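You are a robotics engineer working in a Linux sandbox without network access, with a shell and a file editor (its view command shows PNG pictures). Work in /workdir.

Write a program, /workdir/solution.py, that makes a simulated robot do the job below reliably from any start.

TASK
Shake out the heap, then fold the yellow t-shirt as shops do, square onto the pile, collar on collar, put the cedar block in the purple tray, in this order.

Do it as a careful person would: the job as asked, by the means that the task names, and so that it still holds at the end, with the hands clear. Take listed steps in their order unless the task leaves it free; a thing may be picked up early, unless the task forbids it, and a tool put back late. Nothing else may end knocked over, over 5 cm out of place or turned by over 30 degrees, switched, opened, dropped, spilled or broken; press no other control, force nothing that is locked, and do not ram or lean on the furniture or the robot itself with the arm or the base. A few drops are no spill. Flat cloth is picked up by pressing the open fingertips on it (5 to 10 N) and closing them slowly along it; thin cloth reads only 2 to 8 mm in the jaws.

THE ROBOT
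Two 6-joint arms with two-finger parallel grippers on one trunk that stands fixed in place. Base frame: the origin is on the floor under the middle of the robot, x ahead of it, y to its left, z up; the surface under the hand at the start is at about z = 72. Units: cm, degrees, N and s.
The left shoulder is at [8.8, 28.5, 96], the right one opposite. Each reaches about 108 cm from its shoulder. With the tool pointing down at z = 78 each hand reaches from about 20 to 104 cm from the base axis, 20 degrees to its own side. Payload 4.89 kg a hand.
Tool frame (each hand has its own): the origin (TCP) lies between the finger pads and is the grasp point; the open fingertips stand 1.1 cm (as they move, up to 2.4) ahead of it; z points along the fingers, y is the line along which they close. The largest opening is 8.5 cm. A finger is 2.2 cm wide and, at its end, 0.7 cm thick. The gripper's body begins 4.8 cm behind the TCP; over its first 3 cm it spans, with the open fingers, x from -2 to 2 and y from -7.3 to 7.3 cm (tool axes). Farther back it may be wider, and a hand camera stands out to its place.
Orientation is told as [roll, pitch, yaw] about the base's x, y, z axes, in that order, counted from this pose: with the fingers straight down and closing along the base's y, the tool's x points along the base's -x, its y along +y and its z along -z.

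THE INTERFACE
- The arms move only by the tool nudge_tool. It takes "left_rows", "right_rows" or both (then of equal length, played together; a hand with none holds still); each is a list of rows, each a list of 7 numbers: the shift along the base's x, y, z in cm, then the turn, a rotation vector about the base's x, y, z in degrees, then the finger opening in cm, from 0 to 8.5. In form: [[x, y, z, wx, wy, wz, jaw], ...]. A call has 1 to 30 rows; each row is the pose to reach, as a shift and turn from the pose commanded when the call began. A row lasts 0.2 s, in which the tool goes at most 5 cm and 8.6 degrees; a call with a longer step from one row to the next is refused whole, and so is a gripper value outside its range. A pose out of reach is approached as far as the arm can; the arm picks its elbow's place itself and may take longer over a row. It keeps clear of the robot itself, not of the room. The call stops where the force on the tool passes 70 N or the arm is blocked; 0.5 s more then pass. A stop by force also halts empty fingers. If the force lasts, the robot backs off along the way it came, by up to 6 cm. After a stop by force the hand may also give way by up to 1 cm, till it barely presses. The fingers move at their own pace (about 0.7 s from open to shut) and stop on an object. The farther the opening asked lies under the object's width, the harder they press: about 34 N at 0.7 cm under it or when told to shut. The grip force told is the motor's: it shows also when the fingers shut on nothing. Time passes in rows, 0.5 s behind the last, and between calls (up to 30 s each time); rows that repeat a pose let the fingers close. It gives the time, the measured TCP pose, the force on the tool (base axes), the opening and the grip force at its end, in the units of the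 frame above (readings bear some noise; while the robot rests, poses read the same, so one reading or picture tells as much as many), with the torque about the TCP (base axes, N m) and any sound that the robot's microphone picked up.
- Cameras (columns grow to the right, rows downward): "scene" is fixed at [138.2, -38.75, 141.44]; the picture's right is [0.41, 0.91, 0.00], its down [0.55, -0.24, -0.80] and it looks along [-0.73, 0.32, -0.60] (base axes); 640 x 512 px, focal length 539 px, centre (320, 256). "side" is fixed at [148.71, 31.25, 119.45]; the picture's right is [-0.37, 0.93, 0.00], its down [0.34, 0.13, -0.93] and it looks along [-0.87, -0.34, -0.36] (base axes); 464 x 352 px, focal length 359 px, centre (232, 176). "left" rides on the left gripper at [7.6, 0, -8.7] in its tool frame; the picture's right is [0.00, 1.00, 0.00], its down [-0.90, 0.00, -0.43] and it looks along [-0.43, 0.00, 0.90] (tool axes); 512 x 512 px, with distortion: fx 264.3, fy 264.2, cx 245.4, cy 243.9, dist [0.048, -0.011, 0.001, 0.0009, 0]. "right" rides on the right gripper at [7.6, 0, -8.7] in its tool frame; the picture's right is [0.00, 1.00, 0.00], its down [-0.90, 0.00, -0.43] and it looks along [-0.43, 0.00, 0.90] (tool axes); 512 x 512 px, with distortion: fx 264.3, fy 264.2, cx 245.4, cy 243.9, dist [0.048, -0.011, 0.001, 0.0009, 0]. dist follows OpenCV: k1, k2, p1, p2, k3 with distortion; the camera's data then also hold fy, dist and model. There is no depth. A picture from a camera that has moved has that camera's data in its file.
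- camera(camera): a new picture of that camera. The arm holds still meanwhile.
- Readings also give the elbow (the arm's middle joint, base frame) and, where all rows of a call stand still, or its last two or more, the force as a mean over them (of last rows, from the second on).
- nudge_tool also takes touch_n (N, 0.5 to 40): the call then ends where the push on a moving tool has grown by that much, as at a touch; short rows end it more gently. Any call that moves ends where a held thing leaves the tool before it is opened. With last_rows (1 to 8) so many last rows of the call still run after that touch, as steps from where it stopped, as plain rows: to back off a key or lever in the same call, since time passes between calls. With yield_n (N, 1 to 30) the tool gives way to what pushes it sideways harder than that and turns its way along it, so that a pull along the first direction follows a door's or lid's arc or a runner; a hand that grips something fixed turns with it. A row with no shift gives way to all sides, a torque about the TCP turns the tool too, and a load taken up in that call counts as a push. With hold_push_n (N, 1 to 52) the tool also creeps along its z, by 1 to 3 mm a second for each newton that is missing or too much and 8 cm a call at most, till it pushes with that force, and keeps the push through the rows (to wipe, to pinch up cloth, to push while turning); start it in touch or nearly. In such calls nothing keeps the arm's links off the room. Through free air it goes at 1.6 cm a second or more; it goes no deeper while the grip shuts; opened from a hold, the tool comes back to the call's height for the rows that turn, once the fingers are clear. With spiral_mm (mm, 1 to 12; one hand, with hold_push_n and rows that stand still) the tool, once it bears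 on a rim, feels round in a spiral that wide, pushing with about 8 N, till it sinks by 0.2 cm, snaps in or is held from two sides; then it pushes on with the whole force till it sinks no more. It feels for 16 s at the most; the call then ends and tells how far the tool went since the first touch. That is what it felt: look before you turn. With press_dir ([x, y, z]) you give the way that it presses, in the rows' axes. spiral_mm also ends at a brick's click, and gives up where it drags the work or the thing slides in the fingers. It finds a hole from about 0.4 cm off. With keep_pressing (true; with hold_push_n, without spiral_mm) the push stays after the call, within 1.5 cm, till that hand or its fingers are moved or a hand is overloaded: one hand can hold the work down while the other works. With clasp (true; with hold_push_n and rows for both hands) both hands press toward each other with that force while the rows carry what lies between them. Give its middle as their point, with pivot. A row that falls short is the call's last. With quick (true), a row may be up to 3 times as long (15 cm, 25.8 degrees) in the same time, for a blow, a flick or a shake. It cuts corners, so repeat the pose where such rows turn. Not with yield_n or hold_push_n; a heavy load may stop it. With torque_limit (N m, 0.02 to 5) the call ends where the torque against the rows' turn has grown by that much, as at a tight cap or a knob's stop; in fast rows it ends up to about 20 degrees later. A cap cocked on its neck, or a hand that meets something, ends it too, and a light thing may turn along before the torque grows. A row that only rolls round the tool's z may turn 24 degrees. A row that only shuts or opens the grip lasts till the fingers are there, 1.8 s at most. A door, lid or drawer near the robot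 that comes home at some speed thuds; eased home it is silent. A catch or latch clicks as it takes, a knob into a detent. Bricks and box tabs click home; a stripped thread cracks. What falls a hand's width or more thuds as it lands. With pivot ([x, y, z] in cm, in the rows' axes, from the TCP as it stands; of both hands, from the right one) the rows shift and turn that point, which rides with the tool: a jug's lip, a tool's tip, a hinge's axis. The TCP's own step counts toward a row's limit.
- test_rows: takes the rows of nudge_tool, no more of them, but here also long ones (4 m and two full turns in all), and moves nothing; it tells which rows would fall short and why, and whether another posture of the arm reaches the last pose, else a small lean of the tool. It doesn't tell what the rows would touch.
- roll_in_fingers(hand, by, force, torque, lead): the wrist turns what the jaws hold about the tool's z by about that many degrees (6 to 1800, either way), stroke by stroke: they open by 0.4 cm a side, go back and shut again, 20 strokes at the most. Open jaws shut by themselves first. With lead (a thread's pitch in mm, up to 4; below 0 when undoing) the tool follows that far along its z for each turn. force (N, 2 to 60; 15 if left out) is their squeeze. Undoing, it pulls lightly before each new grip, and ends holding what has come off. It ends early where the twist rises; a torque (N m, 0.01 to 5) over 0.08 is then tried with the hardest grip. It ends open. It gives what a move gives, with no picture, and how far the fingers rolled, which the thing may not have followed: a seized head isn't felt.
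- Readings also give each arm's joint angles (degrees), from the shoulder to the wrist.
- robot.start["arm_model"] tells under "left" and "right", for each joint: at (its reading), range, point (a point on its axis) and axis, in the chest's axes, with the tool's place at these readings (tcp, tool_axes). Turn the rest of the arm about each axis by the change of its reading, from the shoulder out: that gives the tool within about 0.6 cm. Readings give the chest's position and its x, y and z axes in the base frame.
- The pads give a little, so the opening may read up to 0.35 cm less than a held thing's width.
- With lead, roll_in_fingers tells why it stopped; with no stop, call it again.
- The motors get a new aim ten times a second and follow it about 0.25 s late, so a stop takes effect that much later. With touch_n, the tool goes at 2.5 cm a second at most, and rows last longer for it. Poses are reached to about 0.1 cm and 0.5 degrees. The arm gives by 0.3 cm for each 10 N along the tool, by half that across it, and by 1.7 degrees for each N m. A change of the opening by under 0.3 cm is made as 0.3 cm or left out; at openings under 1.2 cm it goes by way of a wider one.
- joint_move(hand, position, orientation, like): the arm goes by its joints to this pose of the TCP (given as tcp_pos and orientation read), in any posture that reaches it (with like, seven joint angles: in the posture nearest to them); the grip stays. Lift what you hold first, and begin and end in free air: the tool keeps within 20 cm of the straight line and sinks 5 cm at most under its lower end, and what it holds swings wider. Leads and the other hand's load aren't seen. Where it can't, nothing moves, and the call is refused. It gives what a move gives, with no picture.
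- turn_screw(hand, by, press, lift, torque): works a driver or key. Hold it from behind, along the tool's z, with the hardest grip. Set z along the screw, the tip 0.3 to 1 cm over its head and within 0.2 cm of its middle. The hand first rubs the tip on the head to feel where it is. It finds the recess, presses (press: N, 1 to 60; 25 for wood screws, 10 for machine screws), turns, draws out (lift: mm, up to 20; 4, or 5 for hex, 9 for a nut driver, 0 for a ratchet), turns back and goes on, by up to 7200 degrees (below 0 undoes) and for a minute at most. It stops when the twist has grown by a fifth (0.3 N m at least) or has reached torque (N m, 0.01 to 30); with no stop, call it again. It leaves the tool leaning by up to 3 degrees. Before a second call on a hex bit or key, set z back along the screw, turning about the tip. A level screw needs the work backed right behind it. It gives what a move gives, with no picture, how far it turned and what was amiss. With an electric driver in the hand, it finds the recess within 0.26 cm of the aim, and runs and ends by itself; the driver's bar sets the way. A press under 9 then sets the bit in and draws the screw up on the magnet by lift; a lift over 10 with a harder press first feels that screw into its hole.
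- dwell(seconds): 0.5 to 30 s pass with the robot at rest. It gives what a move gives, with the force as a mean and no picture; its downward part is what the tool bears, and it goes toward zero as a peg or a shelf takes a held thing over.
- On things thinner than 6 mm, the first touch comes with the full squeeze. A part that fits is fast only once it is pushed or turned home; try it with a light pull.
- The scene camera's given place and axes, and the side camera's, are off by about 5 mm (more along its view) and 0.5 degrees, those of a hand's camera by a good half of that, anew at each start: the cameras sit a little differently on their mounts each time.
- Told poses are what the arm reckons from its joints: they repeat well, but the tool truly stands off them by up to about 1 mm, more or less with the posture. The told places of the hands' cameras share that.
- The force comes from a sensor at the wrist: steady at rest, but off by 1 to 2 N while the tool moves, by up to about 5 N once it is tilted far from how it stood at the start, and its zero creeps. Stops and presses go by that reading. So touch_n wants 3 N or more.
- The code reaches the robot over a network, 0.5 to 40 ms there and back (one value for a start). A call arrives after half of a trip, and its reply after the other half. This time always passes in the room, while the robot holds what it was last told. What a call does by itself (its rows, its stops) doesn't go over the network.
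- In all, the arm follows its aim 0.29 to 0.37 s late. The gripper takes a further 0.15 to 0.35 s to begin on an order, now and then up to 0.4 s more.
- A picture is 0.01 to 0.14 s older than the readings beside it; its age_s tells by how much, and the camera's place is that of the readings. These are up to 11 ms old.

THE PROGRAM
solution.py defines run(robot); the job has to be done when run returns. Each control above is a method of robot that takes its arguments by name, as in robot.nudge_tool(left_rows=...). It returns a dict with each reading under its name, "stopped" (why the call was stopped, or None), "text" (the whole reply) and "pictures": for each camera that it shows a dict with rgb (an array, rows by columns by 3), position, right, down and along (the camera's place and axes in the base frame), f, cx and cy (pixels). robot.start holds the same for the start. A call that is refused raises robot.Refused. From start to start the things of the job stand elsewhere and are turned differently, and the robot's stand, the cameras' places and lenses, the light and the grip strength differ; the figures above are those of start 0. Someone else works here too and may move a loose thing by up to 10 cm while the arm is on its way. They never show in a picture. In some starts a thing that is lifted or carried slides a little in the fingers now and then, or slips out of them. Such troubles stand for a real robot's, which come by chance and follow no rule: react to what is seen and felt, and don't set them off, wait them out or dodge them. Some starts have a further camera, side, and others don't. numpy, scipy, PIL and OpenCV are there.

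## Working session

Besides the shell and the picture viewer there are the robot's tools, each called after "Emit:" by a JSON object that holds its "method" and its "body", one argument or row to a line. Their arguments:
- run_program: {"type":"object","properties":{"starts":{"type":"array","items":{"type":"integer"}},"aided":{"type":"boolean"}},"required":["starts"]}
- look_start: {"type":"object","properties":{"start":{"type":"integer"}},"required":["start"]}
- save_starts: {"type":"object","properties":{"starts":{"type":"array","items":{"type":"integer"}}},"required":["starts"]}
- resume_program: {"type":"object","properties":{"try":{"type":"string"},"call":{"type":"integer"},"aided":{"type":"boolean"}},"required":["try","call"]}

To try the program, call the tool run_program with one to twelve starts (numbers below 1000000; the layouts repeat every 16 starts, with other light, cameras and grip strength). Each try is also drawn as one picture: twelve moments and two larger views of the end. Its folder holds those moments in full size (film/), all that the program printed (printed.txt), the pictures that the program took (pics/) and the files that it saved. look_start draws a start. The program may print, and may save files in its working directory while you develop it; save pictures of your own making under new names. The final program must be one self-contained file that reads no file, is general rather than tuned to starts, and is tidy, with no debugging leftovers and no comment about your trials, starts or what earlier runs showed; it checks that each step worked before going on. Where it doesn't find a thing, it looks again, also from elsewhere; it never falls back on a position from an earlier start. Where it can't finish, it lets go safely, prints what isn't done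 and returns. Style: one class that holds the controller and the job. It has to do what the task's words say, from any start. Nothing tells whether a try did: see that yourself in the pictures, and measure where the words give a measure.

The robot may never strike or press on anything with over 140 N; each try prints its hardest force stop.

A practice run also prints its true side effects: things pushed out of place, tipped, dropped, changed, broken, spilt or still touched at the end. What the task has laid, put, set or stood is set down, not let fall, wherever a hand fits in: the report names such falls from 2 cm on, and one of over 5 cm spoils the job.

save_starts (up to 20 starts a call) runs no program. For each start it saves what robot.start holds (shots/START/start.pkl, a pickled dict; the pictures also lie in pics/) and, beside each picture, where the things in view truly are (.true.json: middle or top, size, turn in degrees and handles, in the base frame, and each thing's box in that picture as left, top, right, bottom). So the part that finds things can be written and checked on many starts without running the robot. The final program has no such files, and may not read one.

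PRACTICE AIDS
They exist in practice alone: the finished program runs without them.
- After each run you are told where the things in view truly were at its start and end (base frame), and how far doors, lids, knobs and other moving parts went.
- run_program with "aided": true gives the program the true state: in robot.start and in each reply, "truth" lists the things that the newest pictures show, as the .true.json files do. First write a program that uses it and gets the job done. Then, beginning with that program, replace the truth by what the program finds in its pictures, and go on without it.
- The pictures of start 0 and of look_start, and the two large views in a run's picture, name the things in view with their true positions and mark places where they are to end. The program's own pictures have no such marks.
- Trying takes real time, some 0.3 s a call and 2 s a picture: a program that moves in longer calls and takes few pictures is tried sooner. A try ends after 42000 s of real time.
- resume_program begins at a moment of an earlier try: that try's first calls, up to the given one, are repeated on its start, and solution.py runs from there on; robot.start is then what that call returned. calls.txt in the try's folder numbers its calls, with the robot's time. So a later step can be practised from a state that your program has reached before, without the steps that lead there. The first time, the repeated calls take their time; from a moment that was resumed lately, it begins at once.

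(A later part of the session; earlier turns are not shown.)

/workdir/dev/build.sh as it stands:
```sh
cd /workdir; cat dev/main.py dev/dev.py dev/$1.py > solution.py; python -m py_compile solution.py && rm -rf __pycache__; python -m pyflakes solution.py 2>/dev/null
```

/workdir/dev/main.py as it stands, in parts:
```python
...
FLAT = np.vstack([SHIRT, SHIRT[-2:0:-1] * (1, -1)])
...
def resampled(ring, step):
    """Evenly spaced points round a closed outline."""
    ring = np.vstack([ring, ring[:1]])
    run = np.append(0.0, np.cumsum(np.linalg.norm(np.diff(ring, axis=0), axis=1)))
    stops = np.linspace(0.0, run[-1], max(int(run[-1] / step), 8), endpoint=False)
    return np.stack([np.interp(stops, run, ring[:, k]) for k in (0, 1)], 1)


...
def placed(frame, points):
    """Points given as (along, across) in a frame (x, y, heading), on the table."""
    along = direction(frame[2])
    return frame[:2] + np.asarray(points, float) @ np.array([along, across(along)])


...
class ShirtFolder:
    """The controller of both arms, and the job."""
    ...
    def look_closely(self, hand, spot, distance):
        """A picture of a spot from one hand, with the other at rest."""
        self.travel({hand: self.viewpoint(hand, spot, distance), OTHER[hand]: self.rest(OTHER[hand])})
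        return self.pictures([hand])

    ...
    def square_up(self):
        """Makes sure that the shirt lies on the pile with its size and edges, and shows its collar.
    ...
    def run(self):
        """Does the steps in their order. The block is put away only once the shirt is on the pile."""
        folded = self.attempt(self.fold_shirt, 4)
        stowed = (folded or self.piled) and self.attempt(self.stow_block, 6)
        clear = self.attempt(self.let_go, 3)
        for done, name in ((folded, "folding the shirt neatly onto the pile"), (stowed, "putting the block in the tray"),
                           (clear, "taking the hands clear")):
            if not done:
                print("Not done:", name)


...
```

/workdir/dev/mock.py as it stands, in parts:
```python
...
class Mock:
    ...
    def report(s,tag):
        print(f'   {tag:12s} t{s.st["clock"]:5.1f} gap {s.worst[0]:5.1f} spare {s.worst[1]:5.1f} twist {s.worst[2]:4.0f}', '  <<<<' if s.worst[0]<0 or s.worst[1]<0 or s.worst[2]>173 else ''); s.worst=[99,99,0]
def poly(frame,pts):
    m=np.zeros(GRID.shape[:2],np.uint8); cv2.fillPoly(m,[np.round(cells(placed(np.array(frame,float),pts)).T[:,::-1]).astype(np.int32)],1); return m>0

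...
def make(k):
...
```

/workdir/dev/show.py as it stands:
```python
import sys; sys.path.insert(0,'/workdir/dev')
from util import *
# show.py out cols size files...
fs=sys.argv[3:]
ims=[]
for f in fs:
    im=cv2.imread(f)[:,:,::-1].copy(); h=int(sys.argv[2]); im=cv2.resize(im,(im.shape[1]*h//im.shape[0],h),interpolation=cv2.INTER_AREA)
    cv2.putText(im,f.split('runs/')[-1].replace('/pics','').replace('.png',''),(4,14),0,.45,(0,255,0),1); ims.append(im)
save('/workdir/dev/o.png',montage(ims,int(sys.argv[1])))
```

```bash
cd /workdir/dev && sed -i 's/self.attempt(self.fold_shirt, 4)/self.attempt(self.fold_shirt, 5)/' main.py && cat > t24.py <<'E'
from mock import *
for k in (9,3,14):
    r,b=make(k); ShirtFolder.note=lambda s,*a:print('     ',*a)
    B=resampled(FLAT,.3); B[:,1]=np.clip(B[:,1],-9.3,9.3); B[:,0]=np.maximum(B[:,0],20.4)-31.6
    q=[2.5,0.2]
    def see(hand): b.look_closely(hand,b.pile[:2],46.); b.shirt=poly(np.append(placed(b.pile,(q.pop(0),.4)),b.pile[2]+2),B)
    b.see_pile=see; b.shows_front=lambda *a:True; r.floor=77.2
    mv=b.move
    def move(w,**k): mv(w,**k); print({h:b.aim[h] for h in w if len(w)==1})
    b.move=move
    b.square_up(); r.report('tug')
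E
python t24.py | grep -v '^{}'; sh build.sh r5
```

```text
   start        t  2.1 gap  33.5 spare  25.6 twist   22 
      on pile [2.4 0.4] 2.1339130612590793 [22.4 18.9] 0.04309488518555937 [[ 2.2  0.5]
 [-2.4 -0.2]] 0.12837199636335406
{'right': array([ 89.5, -40.2,  77.2,  94.1,   0. ,   0. ,   4. ])}
{'right': array([ 89.5, -40.2,  76.9,  94.1,   0. ,   0. ,   4. ])}
{'right': array([ 90.4, -40. ,  77.7,  94.1,  13.9,   1.5,   0. ])}
{'right': array([ 91.1, -39.9,  85.7,  94.1,   6.9,   0.8,   2.5])}
      on pile [0.1 0.4] 1.9584434624466383 [22.5 18.8] 0.04399195262475186 [[ 0.   0.5]
 [-0.1 -0.2]] 0.1188605262076603
   tug          t 18.3 gap  35.9 spare   0.6 twist  102 
   start        t  1.7 gap  33.5 spare  30.1 twist   22 
      on pile [2.5 0.4] 1.9770257889800007 [22.6 18.9] 0.04565134191859399 [[ 2.3  0.5]
 [-2.5 -0.2]] 0.1304000101766558
{'left': array([ 46.2,  60.3,  77.2, -86. ,   0. ,   0. ,   4. ])}
{'left': array([ 46.2,  60.3,  76.9, -86. ,   0. ,   0. ,   4. ])}
{'left': array([ 45.2,  60.1,  77.7, -86. , -29.9,  -2.1,   0. ])}
{'left': array([ 43.7,  60. ,  85.7, -86. , -15. ,  -1. ,   2.5])}
      on pile [0.2 0.4] 2.1146924578423523 [22.6 18.9] 0.04778108873989606 [[-0.1  0.5]
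 [-0.1 -0.2]] 0.1269036234861467
   tug          t 17.1 gap  34.2 spare  27.9 twist  143 
   start        t  1.9 gap  33.5 spare  31.4 twist   22 
      on pile [2.4 0.4] 2.085745237858049 [22.5 18.8] 0.044065094204862376 [[ 2.3  0.5]
 [-2.4 -0.2]] 0.12469215130898448
{'left': array([ 69.2,  35.2,  77.2, -85.9,   0. ,   0. ,   4. ])}
{'left': array([ 69.2,  35.2,  76.9, -85.9,   0. ,   0. ,   4. ])}
{'left': array([ 68.2,  35. ,  77.7, -85.9, -29.9,  -2.1,   0. ])}
{'left': array([ 66.7,  34.9,  85.7, -85.9, -15. ,  -1.1,   2.5])}
      on pile [0.1 0.4] 1.9380896016867268 [22.5 18.9] 0.04642168905826727 [[ 0.1  0.5]
 [-0.1 -0.2]] 0.1188288151210184
   tug          t 17.9 gap  35.7 spare  11.8 twist   92 
```

Emit:
{"method": "run_program", "body": {
  "starts": [217,153,169,83,243,56,60,205,206,210,212,59]
}}

```text
start 217: the program ran to its end; ended at 313 s after 158 calls; force stops 0; side effects: none; picture: runs/024_start217/film.png
truly, at the start (base frame, cm): yellow t-shirt middle [71.4, 32.4, 75.2], its own corners (two of the hem, then the upper outer ends) [[72.7, 40.3, 72.1], [71.9, 33.0, 72.1], [60.8, 29.6, 72.1], [80.1, 36.2, 72.1]], the middle of its top edge [67.5, 24.7, 72.5], 21% lying open; cedar block middle [95.6, 30.4, 73.1], turned 71.0 degrees; purple tray top [98.0, -40.4, 72.6], turned 89.0 degrees; folded red t-shirt middle [80.8, -40.5, 75.7], turned 90.0 degrees; folded blue t-shirt middle [81.4, -39.9, 73.6], turned 87.0 degrees; yellow cleaning cloth middle [32.7, 67.7, 88.1], its own corners [[43.1, 75.7, 88.2], [23.4, 76.3, 88.1], [22.7, 60.4, 88.1], [42.3, 59.8, 88.1]], 100% lying open
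truly, at the end (base frame, cm): yellow t-shirt middle [81.2, -40.2, 78.4], its own corners (two of the hem, then the upper outer ends) [[72.8, -46.7, 77.0], [74.0, -36.0, 76.9], [74.1, -37.8, 79.5], [77.4, -44.2, 79.4]], the middle of its top edge [70.4, -41.1, 76.9], 25% lying open; cedar block middle [98.2, -40.7, 73.7], turned 90.0 degrees; purple tray top [98.0, -40.4, 72.6], turned 89.0 degrees; yellow cleaning cloth middle [32.7, 67.7, 88.1], its own corners [[43.1, 75.7, 88.2], [23.4, 76.3, 88.1], [22.7, 60.4, 88.1], [42.3, 59.8, 88.1]], 100% lying open

start 153: the program ran to its end; ended at 304 s after 154 calls; force stops 0; side effects: none; picture: runs/024_start153/film.png
truly, at the start (base frame, cm): yellow t-shirt middle [71.4, 32.4, 75.2], its own corners (two of the hem, then the upper outer ends) [[72.7, 40.3, 72.1], [71.9, 33.0, 72.1], [60.8, 29.6, 72.1], [80.1, 36.2, 72.1]], the middle of its top edge [67.5, 24.7, 72.5], 21% lying open; cedar block middle [95.6, 30.4, 73.1], turned 71.0 degrees; purple tray top [98.0, -40.4, 72.6], turned 89.0 degrees; yellow cleaning cloth middle [32.7, 67.7, 88.1], its own corners [[43.1, 75.7, 88.2], [23.4, 76.3, 88.1], [22.7, 60.4, 88.1], [42.3, 59.8, 88.1]], 100% lying open
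truly, at the end (base frame, cm): yellow t-shirt middle [81.3, -40.5, 78.3], its own corners (two of the hem, then the upper outer ends) [[73.5, -46.2, 77.9], [74.0, -37.0, 77.7], [78.1, -35.0, 78.7], [77.3, -43.8, 78.9]], the middle of its top edge [69.5, -40.8, 76.7], 27% lying open; cedar block middle [98.0, -40.3, 73.7], turned 90.0 degrees; purple tray top [98.0, -40.4, 72.6], turned 89.0 degrees; yellow cleaning cloth middle [32.7, 67.7, 88.1], its own corners [[43.1, 75.7, 88.2], [23.4, 76.3, 88.1], [22.7, 60.4, 88.1], [42.3, 59.8, 88.1]], 100% lying open

start 169: the program ran to its end; ended at 1116 s after 513 calls; force stops 0; side effects: none; picture: runs/024_start169/film.png
truly, at the start (base frame, cm): yellow t-shirt middle [71.4, 32.4, 75.2], its own corners (two of the hem, then the upper outer ends) [[72.7, 40.3, 72.1], [71.9, 33.0, 72.1], [60.8, 29.6, 72.1], [80.1, 36.2, 72.1]], the middle of its top edge [67.5, 24.7, 72.5], 21% lying open; cedar block middle [95.6, 30.4, 73.1], turned 71.0 degrees; purple tray top [98.0, -40.4, 72.6], turned 89.0 degrees; yellow cleaning cloth middle [32.7, 67.7, 88.1], its own corners [[43.1, 75.7, 88.2], [23.4, 76.3, 88.1], [22.7, 60.4, 88.1], [42.3, 59.8, 88.1]], 100% lying open
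truly, at the end (base frame, cm): yellow t-shirt middle [80.7, -41.2, 78.6], its own corners (two of the hem, then the upper outer ends) [[73.2, -45.4, 76.9], [74.5, -36.8, 77.3], [74.0, -43.7, 80.2], [78.2, -45.1, 78.4]], the middle of its top edge [70.6, -42.5, 77.0], 25% lying open; cedar block middle [98.5, -40.2, 73.7], turned 90.0 degrees; purple tray top [98.0, -40.4, 72.6], turned 89.0 degrees; yellow cleaning cloth middle [32.7, 67.7, 88.1], its own corners [[43.1, 75.7, 88.2], [23.4, 76.3, 88.1], [22.7, 60.4, 88.1], [42.3, 59.8, 88.1]], 100% lying open
Setback: the shirt does not lie square on the pile
Setback: the shirt would not lie flat
Setback: the shirt would not lie flat

start 83: the program ran to its end; ended at 573 s after 271 calls; force stops 0; side effects: none; picture: runs/024_start83/film.png
truly, at the start (base frame, cm): yellow t-shirt middle [64.2, -18.2, 75.2], its own corners (two of the hem, then the upper outer ends) [[62.5, -25.9, 72.1], [63.7, -18.7, 72.1], [75.0, -16.1, 72.1], [55.3, -21.4, 72.1]], the middle of its top edge [68.7, -10.7, 72.5], 21% lying open; cedar block middle [37.6, -9.8, 73.1], turned -61.0 degrees; purple tray top [37.6, 60.1, 72.6], turned -90.0 degrees; folded red t-shirt middle [54.7, 60.6, 75.7], turned -89.0 degrees; folded blue t-shirt middle [54.1, 60.0, 73.6], turned -91.0 degrees; order board middle [50.4, 60.1, 73.5], turned -90.0 degrees
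truly, at the end (base frame, cm): yellow t-shirt middle [52.9, 59.9, 78.2], its own corners (two of the hem, then the upper outer ends) [[60.7, 64.7, 77.7], [59.6, 55.7, 78.7], [56.8, 57.1, 77.4], [55.7, 67.1, 78.8]], the middle of its top edge [63.9, 61.2, 76.9], 26% lying open; cedar block middle [37.9, 59.8, 73.7], turned -90.0 degrees; purple tray top [37.6, 60.1, 72.6], turned -90.0 degrees; folded red t-shirt middle [54.6, 60.6, 75.7], turned -89.0 degrees; order board middle [50.4, 60.1, 73.5], turned -90.0 degrees; folded blue t-shirt middle [54.1, 60.0, 73.6], turned -91.0 degrees
Setback: the shirt on the pile is not neat

start 243: the program ran to its end; ended at 216 s after 107 calls; force stops 0; side effects: none; picture: runs/024_start243/film.png
truly, at the start (base frame, cm): yellow t-shirt middle [64.2, -18.2, 75.2], its own corners (two of the hem, then the upper outer ends) [[62.5, -25.9, 72.1], [63.7, -18.7, 72.1], [75.0, -16.1, 72.1], [55.3, -21.4, 72.1]], the middle of its top edge [68.7, -10.7, 72.5], 21% lying open; cedar block middle [37.6, -9.8, 73.1], turned -61.0 degrees; purple tray top [37.6, 60.1, 72.6], turned -90.0 degrees; folded red t-shirt middle [54.7, 60.6, 75.7], turned -89.0 degrees; folded blue t-shirt middle [54.1, 60.0, 73.6], turned -91.0 degrees
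truly, at the end (base frame, cm): yellow t-shirt middle [53.6, 59.2, 78.2], its own corners (two of the hem, then the upper outer ends) [[59.6, 63.2, 78.4], [61.4, 53.7, 78.1], [57.3, 56.7, 77.9], [58.6, 65.4, 78.5]], the middle of its top edge [65.8, 57.7, 76.9], 27% lying open; cedar block middle [37.8, 60.0, 73.7], turned -90.0 degrees; purple tray top [37.6, 60.1, 72.6], turned -90.0 degrees; folded red t-shirt middle [54.6, 60.6, 75.7], turned -89.0 degrees; order board middle [50.4, 60.1, 73.5], turned -90.0 degrees; folded blue t-shirt middle [54.1, 60.0, 73.6], turned -91.0 degrees

start 56: the program ran to its end; ended at 314 s after 157 calls; force stops 0; side effects: none; picture: runs/024_start56/film.png
truly, at the start (base frame, cm): yellow t-shirt middle [72.2, 37.8, 75.2], its own corners (two of the hem, then the upper outer ends) [[72.1, 45.7, 72.1], [72.6, 38.4, 72.1], [62.1, 33.3, 72.1], [80.2, 42.9, 72.1]], the middle of its top edge [69.5, 29.5, 72.5], 21% lying open; cedar block middle [91.9, 36.6, 73.1], turned 90.0 degrees; purple tray top [94.3, -35.0, 72.6], turned 90.0 degrees; folded red t-shirt middle [77.2, -35.5, 75.7], turned 91.0 degrees
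truly, at the end (base frame, cm): yellow t-shirt middle [77.9, -35.6, 78.4], its own corners (two of the hem, then the upper outer ends) [[70.2, -39.6, 77.3], [71.3, -32.1, 78.6], [76.1, -38.2, 78.7], [73.0, -38.2, 78.4]], the middle of its top edge [67.2, -34.7, 76.9], 26% lying open; cedar block middle [93.9, -34.8, 73.7], turned 90.0 degrees; purple tray top [94.3, -35.0, 72.6], turned 90.0 degrees; yellow cleaning cloth middle [27.7, 72.7, 88.1], its own corners [[38.1, 80.7, 88.2], [18.4, 81.3, 88.1], [17.7, 65.4, 88.1], [37.3, 64.8, 88.1]], 100% lying open

start 60: the program ran to its end; ended at 694 s after 333 calls; force stops 0; side effects: none; picture: runs/024_start60/film.png
truly, at the start (base frame, cm): yellow t-shirt middle [69.9, 32.2, 75.2], its own corners (two of the hem, then the upper outer ends) [[70.5, 40.1, 72.1], [70.3, 32.8, 72.1], [59.4, 28.7, 72.1], [78.3, 36.5, 72.1]], the middle of its top edge [66.4, 24.2, 72.5], 21% lying open; cedar block middle [89.8, 30.6, 73.1], turned 111.0 degrees; purple tray top [94.3, -40.0, 72.6], turned 90.0 degrees; yellow cleaning cloth middle [27.7, 67.7, 88.1], its own corners [[38.1, 75.7, 88.2], [18.4, 76.3, 88.1], [17.7, 60.4, 88.1], [37.3, 59.8, 88.1]], 100% lying open
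truly, at the end (base frame, cm): yellow t-shirt middle [77.8, -40.4, 78.4], its own corners (two of the hem, then the upper outer ends) [[70.1, -45.1, 77.9], [71.8, -32.7, 79.0], [70.6, -41.3, 79.5], [74.7, -46.5, 78.7]], the middle of its top edge [68.4, -40.1, 77.0], 26% lying open; cedar block middle [94.3, -40.3, 73.7], turned 90.0 degrees; purple tray top [94.3, -40.0, 72.6], turned 90.0 degrees; yellow cleaning cloth middle [27.7, 67.7, 88.1], its own corners [[38.1, 75.7, 88.2], [18.4, 76.3, 88.1], [17.7, 60.4, 88.1], [37.3, 59.8, 88.1]], 100% lying open
Setback: the shirt on the pile is not neat
Setback: the shirt would not lie flat

start 205: the program ran to its end; ended at 279 s after 134 calls; force stops 0; side effects: none; picture: runs/024_start205/film.png
truly, at the start (base frame, cm): yellow t-shirt middle [71.3, -22.1, 75.2], its own corners (two of the hem, then the upper outer ends) [[69.6, -29.8, 72.1], [70.8, -22.6, 72.1], [82.1, -20.0, 72.1], [62.4, -25.3, 72.1]], the middle of its top edge [75.8, -14.6, 72.5], 21% lying open; cedar block middle [41.9, -13.6, 73.1], turned -97.0 degrees; purple tray top [40.7, 55.0, 72.6], turned -90.0 degrees; folded red t-shirt middle [57.8, 55.5, 75.7], turned -89.0 degrees; folded blue t-shirt middle [57.3, 54.9, 73.6], turned -91.0 degrees
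truly, at the end (base frame, cm): yellow t-shirt middle [57.0, 55.9, 78.2], its own corners (two of the hem, then the upper outer ends) [[62.7, 63.4, 78.1], [64.5, 53.0, 77.9], [65.2, 54.3, 78.5], [60.8, 61.5, 78.8]], the middle of its top edge [68.4, 58.4, 76.9], 28% lying open; cedar block middle [40.9, 55.1, 73.7], turned -90.0 degrees; purple tray top [40.7, 55.0, 72.6], turned -90.0 degrees; folded red t-shirt middle [57.8, 55.5, 75.7], turned -89.0 degrees; order board middle [53.5, 55.0, 73.5], turned -90.0 degrees; folded blue t-shirt middle [57.3, 54.9, 73.6], turned -91.0 degrees

start 206: the program ran to its end; ended at 252 s after 129 calls; force stops 0; side effects: none; picture: runs/024_start206/film.png
truly, at the start (base frame, cm): yellow t-shirt middle [92.3, -41.1, 75.2], its own corners (two of the hem, then the upper outer ends) [[93.0, -49.1, 72.1], [92.0, -41.8, 72.1], [102.1, -36.0, 72.1], [84.8, -46.8, 72.1]], the middle of its top edge [94.4, -32.7, 72.5], 21% lying open; cedar block middle [63.2, -34.1, 73.1], turned -94.0 degrees; purple tray top [60.7, 35.0, 72.6], turned -90.0 degrees
truly, at the end (base frame, cm): yellow t-shirt middle [76.5, 35.2, 78.5], its own corners (two of the hem, then the upper outer ends) [[82.8, 41.4, 79.5], [84.1, 30.1, 78.5], [80.8, 29.6, 79.8], [78.6, 35.9, 78.1]], the middle of its top edge [87.0, 36.0, 76.9], 27% lying open; cedar block middle [61.0, 34.7, 73.7], turned -90.0 degrees; purple tray top [60.7, 35.0, 72.6], turned -90.0 degrees; order board middle [73.5, 35.0, 73.5], turned -90.0 degrees

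start 210: the program ran to its end; ended at 693 s after 335 calls; force stops 0; side effects: none; picture: runs/024_start210/film.png
truly, at the start (base frame, cm): yellow t-shirt middle [68.1, 33.0, 75.2], its own corners (two of the hem, then the upper outer ends) [[68.7, 40.9, 72.1], [68.5, 33.6, 72.1], [57.6, 29.5, 72.1], [76.5, 37.3, 72.1]], the middle of its top edge [64.6, 25.0, 72.5], 21% lying open; cedar block middle [92.2, 31.0, 73.1], turned 110.0 degrees; purple tray top [94.3, -40.0, 72.6], turned 90.0 degrees; yellow cleaning cloth middle [27.7, 67.7, 88.1], its own corners [[38.1, 75.7, 88.2], [18.4, 76.3, 88.1], [17.7, 60.4, 88.1], [37.3, 59.8, 88.1]], 100% lying open
truly, at the end (base frame, cm): yellow t-shirt middle [77.8, -40.4, 78.3], its own corners (two of the hem, then the upper outer ends) [[70.1, -47.7, 77.6], [72.8, -36.7, 78.5], [72.9, -36.3, 78.7], [74.7, -45.8, 79.3]], the middle of its top edge [65.6, -39.5, 76.8], 28% lying open; cedar block middle [93.9, -40.3, 73.7], turned 90.0 degrees; purple tray top [94.3, -40.0, 72.6], turned 90.0 degrees; yellow cleaning cloth middle [27.7, 67.7, 88.1], its own corners [[38.1, 75.7, 88.2], [18.4, 76.3, 88.1], [17.7, 60.4, 88.1], [37.3, 59.8, 88.1]], 100% lying open
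Setback: the shirt does not lie square on the pile
Setback: the shirt would not lie flat

start 212: the program ran to its end; ended at 243 s after 125 calls; force stops 0; side effects: none; picture: runs/024_start212/film.png
truly, at the start (base frame, cm): yellow t-shirt middle [71.4, -30.2, 75.2], its own corners (two of the hem, then the upper outer ends) [[70.9, -38.1, 72.1], [71.0, -30.8, 72.1], [81.8, -26.5, 72.1], [63.1, -34.8, 72.1]], the middle of its top edge [74.7, -22.1, 72.5], 21% lying open; cedar block middle [45.3, -25.9, 73.1], turned -71.0 degrees; purple tray top [40.8, 45.6, 72.6], turned -90.0 degrees
truly, at the end (base frame, cm): yellow t-shirt middle [56.0, 45.6, 78.4], its own corners (two of the hem, then the upper outer ends) [[64.5, 51.9, 77.5], [64.2, 42.0, 77.4], [58.5, 40.3, 78.7], [58.8, 47.3, 78.0]], the middle of its top edge [66.5, 47.2, 76.9], 26% lying open; cedar block middle [40.8, 45.6, 73.7], turned -90.0 degrees; purple tray top [40.8, 45.6, 72.6], turned -90.0 degrees; folded red t-shirt middle [57.8, 46.2, 75.7], turned -89.0 degrees; order board middle [53.6, 45.6, 73.5], turned -90.0 degrees; folded blue t-shirt middle [57.3, 45.5, 73.6], turned -91.0 degrees

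start 59: the program ran to its end; ended at 259 s after 131 calls; force stops 0; side effects: none; picture: runs/024_start59/film.png
truly, at the start (base frame, cm): yellow t-shirt middle [89.3, -43.7, 75.2], its own corners (two of the hem, then the upper outer ends) [[88.3, -51.5, 72.1], [88.9, -44.3, 72.1], [99.9, -40.6, 72.1], [80.8, -47.6, 72.1]], the middle of its top edge [93.1, -35.8, 72.5], 21% lying open; cedar block middle [61.0, -32.3, 73.1], turned -100.0 degrees; purple tray top [60.9, 35.3, 72.6], turned -91.0 degrees
truly, at the end (base frame, cm): yellow t-shirt middle [76.6, 35.4, 78.2], its own corners (two of the hem, then the upper outer ends) [[82.5, 41.0, 78.8], [84.0, 31.0, 77.8], [79.9, 30.1, 79.2], [78.4, 39.2, 77.9]], the middle of its top edge [87.8, 35.1, 76.9], 28% lying open; cedar block middle [60.9, 35.4, 73.7], turned -90.0 degrees; purple tray top [60.9, 35.3, 72.6], turned -91.0 degrees; order board middle [73.7, 35.1, 73.5], turned -91.0 degrees
```

```bash
cd /workdir; for d in $(ls -d runs/024_start* | sort -t t -k4 -n); do echo $d; grep -E "on pile|package|SETBACK|other arm" $d/log.txt | cut -c1-170; done; python dev/fin.py 024 300 6 "on pile:-1:0,on pile:-1:1"
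```

```text
runs/024_start153
[ 2068 204.5] package [74.4, 1.6, -177.2] [21.7, 18.6] 0.07
[ 2456 231.8] on pile [2.0, 0.2] -4.38 [22.6, 19.2] 0.08 [[1.5, 0.4], [-2.3, -0.0]] 0.55
[ 2646 249.5] on pile [0.9, 0.0] -1.3 [23.8, 19.5] 0.12 [[1.0, -0.1], [-0.6, 0.2]] 1.09
runs/024_start169
[ 2212 204.1] package [74.5, 3.1, -176.1] [21.1, 18.1] 0.05
[ 2572 230.6] on pile [0.9, -0.1] -2.1 [20.0, 19.0] 0.08 [[-0.5, -0.2], [-2.3, 0.3]] 1.03
[ 2572 230.6] SETBACK the shirt does not lie square on the pile
[ 4630 533.9] SETBACK the shirt would not lie flat
[ 6347 813.9] SETBACK the shirt would not lie flat
[ 7606 1035.3] package [73.9, 2.2, -171.8] [21.4, 18.6] 0.07
[ 7866 1061.7] on pile [0.8, 0.6] 0.94 [21.6, 18.8] 0.08 [[0.1, 0.6], [-1.6, -0.9]] 0.64
runs/024_start205
[ 2228 219.0] package [58.6, -3.3, 3.9] [21.9, 18.4] 0.06
[ 2639 250.7] on pile [0.1, 0.3] 1.48 [22.4, 19.4] 0.11 [[0.0, 0.6], [-0.2, -0.3]] 1.17
runs/024_start206
[ 1858 174.9] package [61.1, -3.8, 1.1] [21.5, 18.9] 0.06
[ 2315 204.2] on pile [-0.6, 0.2] 0.58 [21.4, 19.5] 0.11 [[-1.4, 0.4], [-0.2, -0.0]] 0.83
runs/024_start210
[ 2126 202.2] package [73.7, 0.6, -175.8] [22.0, 19.7] 0.07
[ 2541 230.5] on pile [0.5, -0.1] -0.91 [23.1, 21.5] 0.13 [[0.3, 0.9], [-0.6, 1.1]] 1.22
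[ 2541 230.5] SETBACK the shirt does not lie square on the pile
[ 4458 529.4] SETBACK the shirt would not lie flat
[ 4750 594.9] package [74.1, -0.2, -176.0] [22.1, 18.7] 0.07
[ 5243 623.3] on pile [1.3, 0.0] -1.87 [23.5, 18.5] 0.07 [[1.0, -0.5], [-1.1, -0.3]] 0.53
[ 5359 639.6] on pile [0.6, 0.0] -1.82 [23.7, 18.5] 0.08 [[0.5, -0.6], [-0.4, -0.2]] 0.66
runs/024_start212
[ 1771 169.9] package [54.7, -1.5, 3.9] [22.2, 18.0] 0.06
[ 2223 197.5] on pile [-0.9, -0.2] -1.49 [21.3, 18.8] 0.09 [[-1.8, -0.4], [0.3, 0.2]] 0.91
runs/024_start217
[ 2153 203.1] package [75.4, 0.6, -175.4] [21.2, 18.2] 0.04
[ 2536 230.4] on pile [1.5, -0.3] -7.12 [22.4, 18.4] 0.1 [[0.7, -0.5], [-1.0, 0.3]] 0.6
[ 2651 244.7] on pile [1.1, -0.4] -3.24 [22.7, 18.4] 0.12 [[0.8, -0.9], [-0.7, 0.3]] 1.02
[ 2750 258.6] on pile [0.8, -0.5] -1.76 [22.5, 18.8] 0.13 [[0.5, -0.9], [-0.7, 0.4]] 1.25
runs/024_start243
[ 1567 155.8] package [56.1, -0.3, -3.4] [22.3, 18.0] 0.07
[ 2060 186.2] on pile [0.1, -1.4] -3.82 [22.7, 18.6] 0.07 [[0.2, -1.4], [-0.3, 1.4]] 0.62
runs/024_start56
[ 2454 229.9] package [74.2, 1.7, -179.0] [21.3, 18.7] 0.06
[ 2781 257.2] on pile [0.3, -0.0] -1.02 [22.3, 19.1] 0.12 [[-0.3, -0.2], [-0.7, 0.1]] 0.98
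runs/024_start59
[ 1750 170.1] package [60.5, -1.4, 2.0] [22.0, 18.8] 0.07
[ 2207 198.4] on pile [-0.5, 0.2] -0.03 [22.2, 19.1] 0.09 [[-0.9, 0.1], [0.2, -0.3]] 0.74
runs/024_start60
[ 2092 202.9] package [73.9, 1.3, -175.6] [21.8, 18.2] 0.06
[ 2465 231.9] on pile [1.3, 0.4] -3.53 [23.1, 18.8] 0.1 [[1.1, 0.2], [-1.0, -0.1]] 1.12
[ 2610 246.6] on pile [0.7, 0.2] -0.36 [23.8, 18.9] 0.11 [[1.1, 0.2], [-0.2, -0.2]] 1.7
[ 2610 246.6] SETBACK the shirt on the pile is not neat
[ 4500 550.6] SETBACK the shirt would not lie flat
[ 4786 613.4] package [74.1, 0.2, -180.2] [21.2, 18.5] 0.05
[ 5018 640.2] on pile [0.0, -0.4] -3.99 [21.6, 19.7] 0.14 [[-0.9, -0.3], [-1.0, 1.1]] 1.25
runs/024_start83
[ 1617 159.1] package [54.6, -0.4, -3.3] [21.7, 18.8] 0.07
[ 2106 189.3] on pile [-0.8, -1.0] 3.74 [22.4, 20.4] 0.16 [[-1.0, -0.1], [0.4, 1.0]] 1.87
[ 2106 189.3] SETBACK the shirt on the pile is not neat
[ 4270 514.9] package [54.8, -1.2, 1.4] [21.9, 18.6] 0.08
[ 4505 544.0] on pile [-0.5, -1.1] -0.85 [22.7, 19.3] 0.13 [[-0.8, -1.2], [0.4, 0.9]] 1.08
```

View /workdir/dev/o.png

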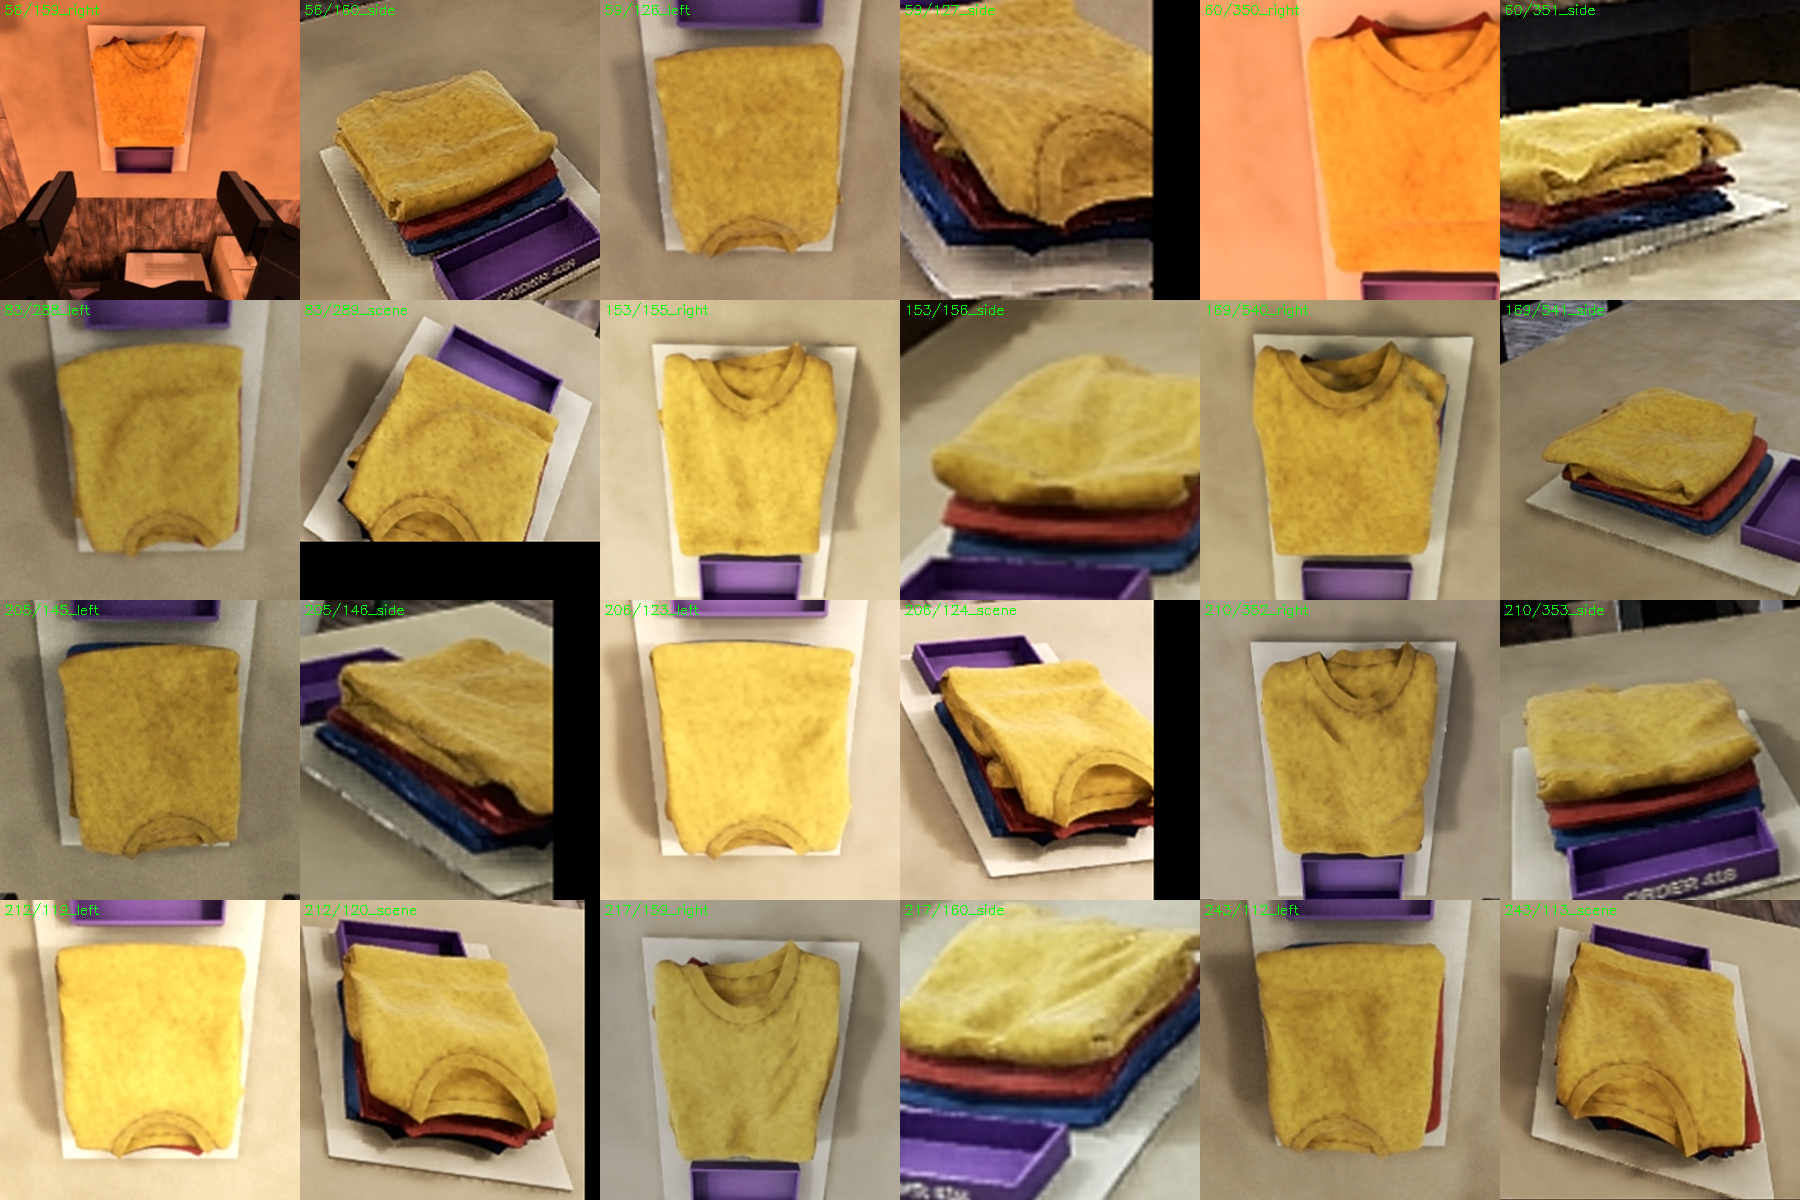

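```bash
cd /workdir && python dev/show.py 10 200 runs/024_start169/snap_{01..40}.png runs/024_start210/snap_{01..20}.png; grep -E "snap|flat|front|SETBACK" runs/024_start169/log.txt | cut -c7-100 | awk '/snap/{printf "\n"}{printf "%s ", $0}' | cut -c1-200 | head -42
```

```text
  10.3] snap 1 [70.9, 32.1] 294 
  29.1] snap 2 [68.3, 7.1] 630 
  57.2] snap 3 [61.5, -0.5] 1012   57.2] flat [77.2, -2.0, 175.8] 11.97 13.07 31.74 
  90.0] snap 4 [60.3, 5.1] 1368   90.0] flat [56.0, -15.4, 78.0] 1.07 1.61 42.74   90.0] front [59.5, 75.19999694824219] 
 119.5] snap 5 [60.8, -2.1] 1407  119.5] flat [55.0, 18.0, -72.8] 0.93 1.17 43.44  119.5] front [10.5, 12.199999809265137] 
 150.8] snap 6 [63.9, 2.5] 1411  150.8] flat [43.0, 0.6, 5.0] 0.96 0.78 43.03  150.8] front [6.900000095367432, 7.900000095367432] 
 166.3] snap 7 [63.9, -1.1] 1077 
 181.7] snap 8 [63.6, 2.6] 743 
 201.4] snap 9 [74.2, 3.0] 362 
 230.6] snap 10 [80.5, -40.6] 348  230.6] SETBACK the shirt does not lie square on the pile 
 240.0] snap 11 [80.6, -40.5] 370 
 268.8] snap 12 [65.2, 3.4] 453 
 297.1] snap 13 [57.2, 2.8] 850 
 323.6] snap 14 [63.2, -1.4] 1299 
 351.6] snap 15 [61.2, 2.5] 1200  351.6] flat [60.4, -18.2, 93.2] 3.35 7.94 42.67 
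 381.1] snap 16 [60.5, 4.6] 1252  381.1] flat [60.6, -15.7, 91.7] 1.42 5.27 42.09 
 411.7] snap 17 [60.7, 3.6] 1221  411.7] flat [60.6, -15.8, 90.8] 2.98 4.98 41.3 
 440.6] snap 18 [62.1, -0.0] 1027  440.6] flat [63.6, -15.7, 93.7] 10.49 11.14 34.15 
 472.8] snap 19 [59.4, 3.1] 1350  472.8] flat [80.0, -0.2, 171.9] 1.67 1.69 41.85  472.8] front [7.300000190734863, 15.0] 
 505.9] snap 20 [61.7, 3.9] 1325  505.9] flat [56.6, -16.2, 76.3] 1.21 3.26 42.16  533.9] SETBACK the shirt would not lie flat 
 544.7] snap 21 [61.5, 4.7] 1362  544.7] flat [61.9, -16.3, 91.7] 0.93 2.72 43.02 
 575.1] snap 22 [61.4, 4.7] 1365  575.1] flat [61.2, -16.1, 89.6] 0.77 2.59 42.9 
 604.4] snap 23 [61.6, 5.3] 1361  604.4] flat [61.6, -15.6, 89.6] 0.97 2.43 42.87  604.4] front [74.5, 71.80000305175781] 
 632.7] snap 24 [61.8, -1.7] 1314  632.7] flat [57.8, 18.5, -78.1] 1.12 3.24 43.02 
 663.6] snap 25 [63.0, -2.5] 1401  663.6] flat [61.9, 18.6, -88.7] 1.34 1.99 42.91  663.6] front [8.899999618530273, 13.0] 
 694.0] snap 26 [63.4, 2.2] 1341  694.0] flat [42.7, 2.3, 0.7] 0.77 3.58 42.51 
 724.1] snap 27 [60.3, 4.7] 1371  724.1] flat [59.3, -16.1, 88.1] 0.66 3.02 42.73 
 753.8] snap 28 [60.4, 4.8] 1378  753.8] flat [59.6, -16.1, 88.6] 0.9 2.66 42.91  753.8] front [1.7999999523162842, 5.5] 
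 785.6] snap 29 [63.4, -1.3] 1368  785.6] flat [42.6, -1.4, 1.1] 0.81 3.14 43.05  813.9] SETBACK the shirt would not lie flat 
 824.5] snap 30 [61.3, 4.6] 1361  824.5] flat [60.8, -16.3, 89.2] 1.02 2.64 42.59 
 856.2] snap 31 [60.6, 4.3] 1369  856.2] flat [58.8, -16.4, 86.2] 0.75 2.79 42.59 
 886.8] snap 32 [60.4, 4.9] 1366  886.8] flat [61.2, -16.1, 92.6] 1.21 2.76 42.84 
 915.1] snap 33 [62.0, -0.9] 1088  915.1] flat [79.1, -1.2, 177.9] 9.12 10.07 33.46 
 947.8] snap 34 [59.1, 5.2] 1407  947.8] flat [53.9, -15.4, 75.6] 1.04 1.15 43.31  947.8] front [3.299999952316284, 5.400000095367432] 
 979.0] snap 35 [63.9, 1.2] 1425  979.0] flat [42.6, -0.3, 3.2] 1.12 0.62 43.22  979.0] front [6.400000095367432, 9.300000190734863] 
 996.4] snap 36 [63.7, -2.7] 1098 
 1013.0] snap 37 [63.0, 1.2] 761 
 1032.6] snap 38 [73.6, 2.1] 372 
 1061.7] snap 39 [80.8, -41.1] 373  1061.7] front [82.69999694824219] 
 1063.5] snap 40 [80.8, -41.1] 373 
 1066.8] snap 41 [80.8, -41.1] 373 
```

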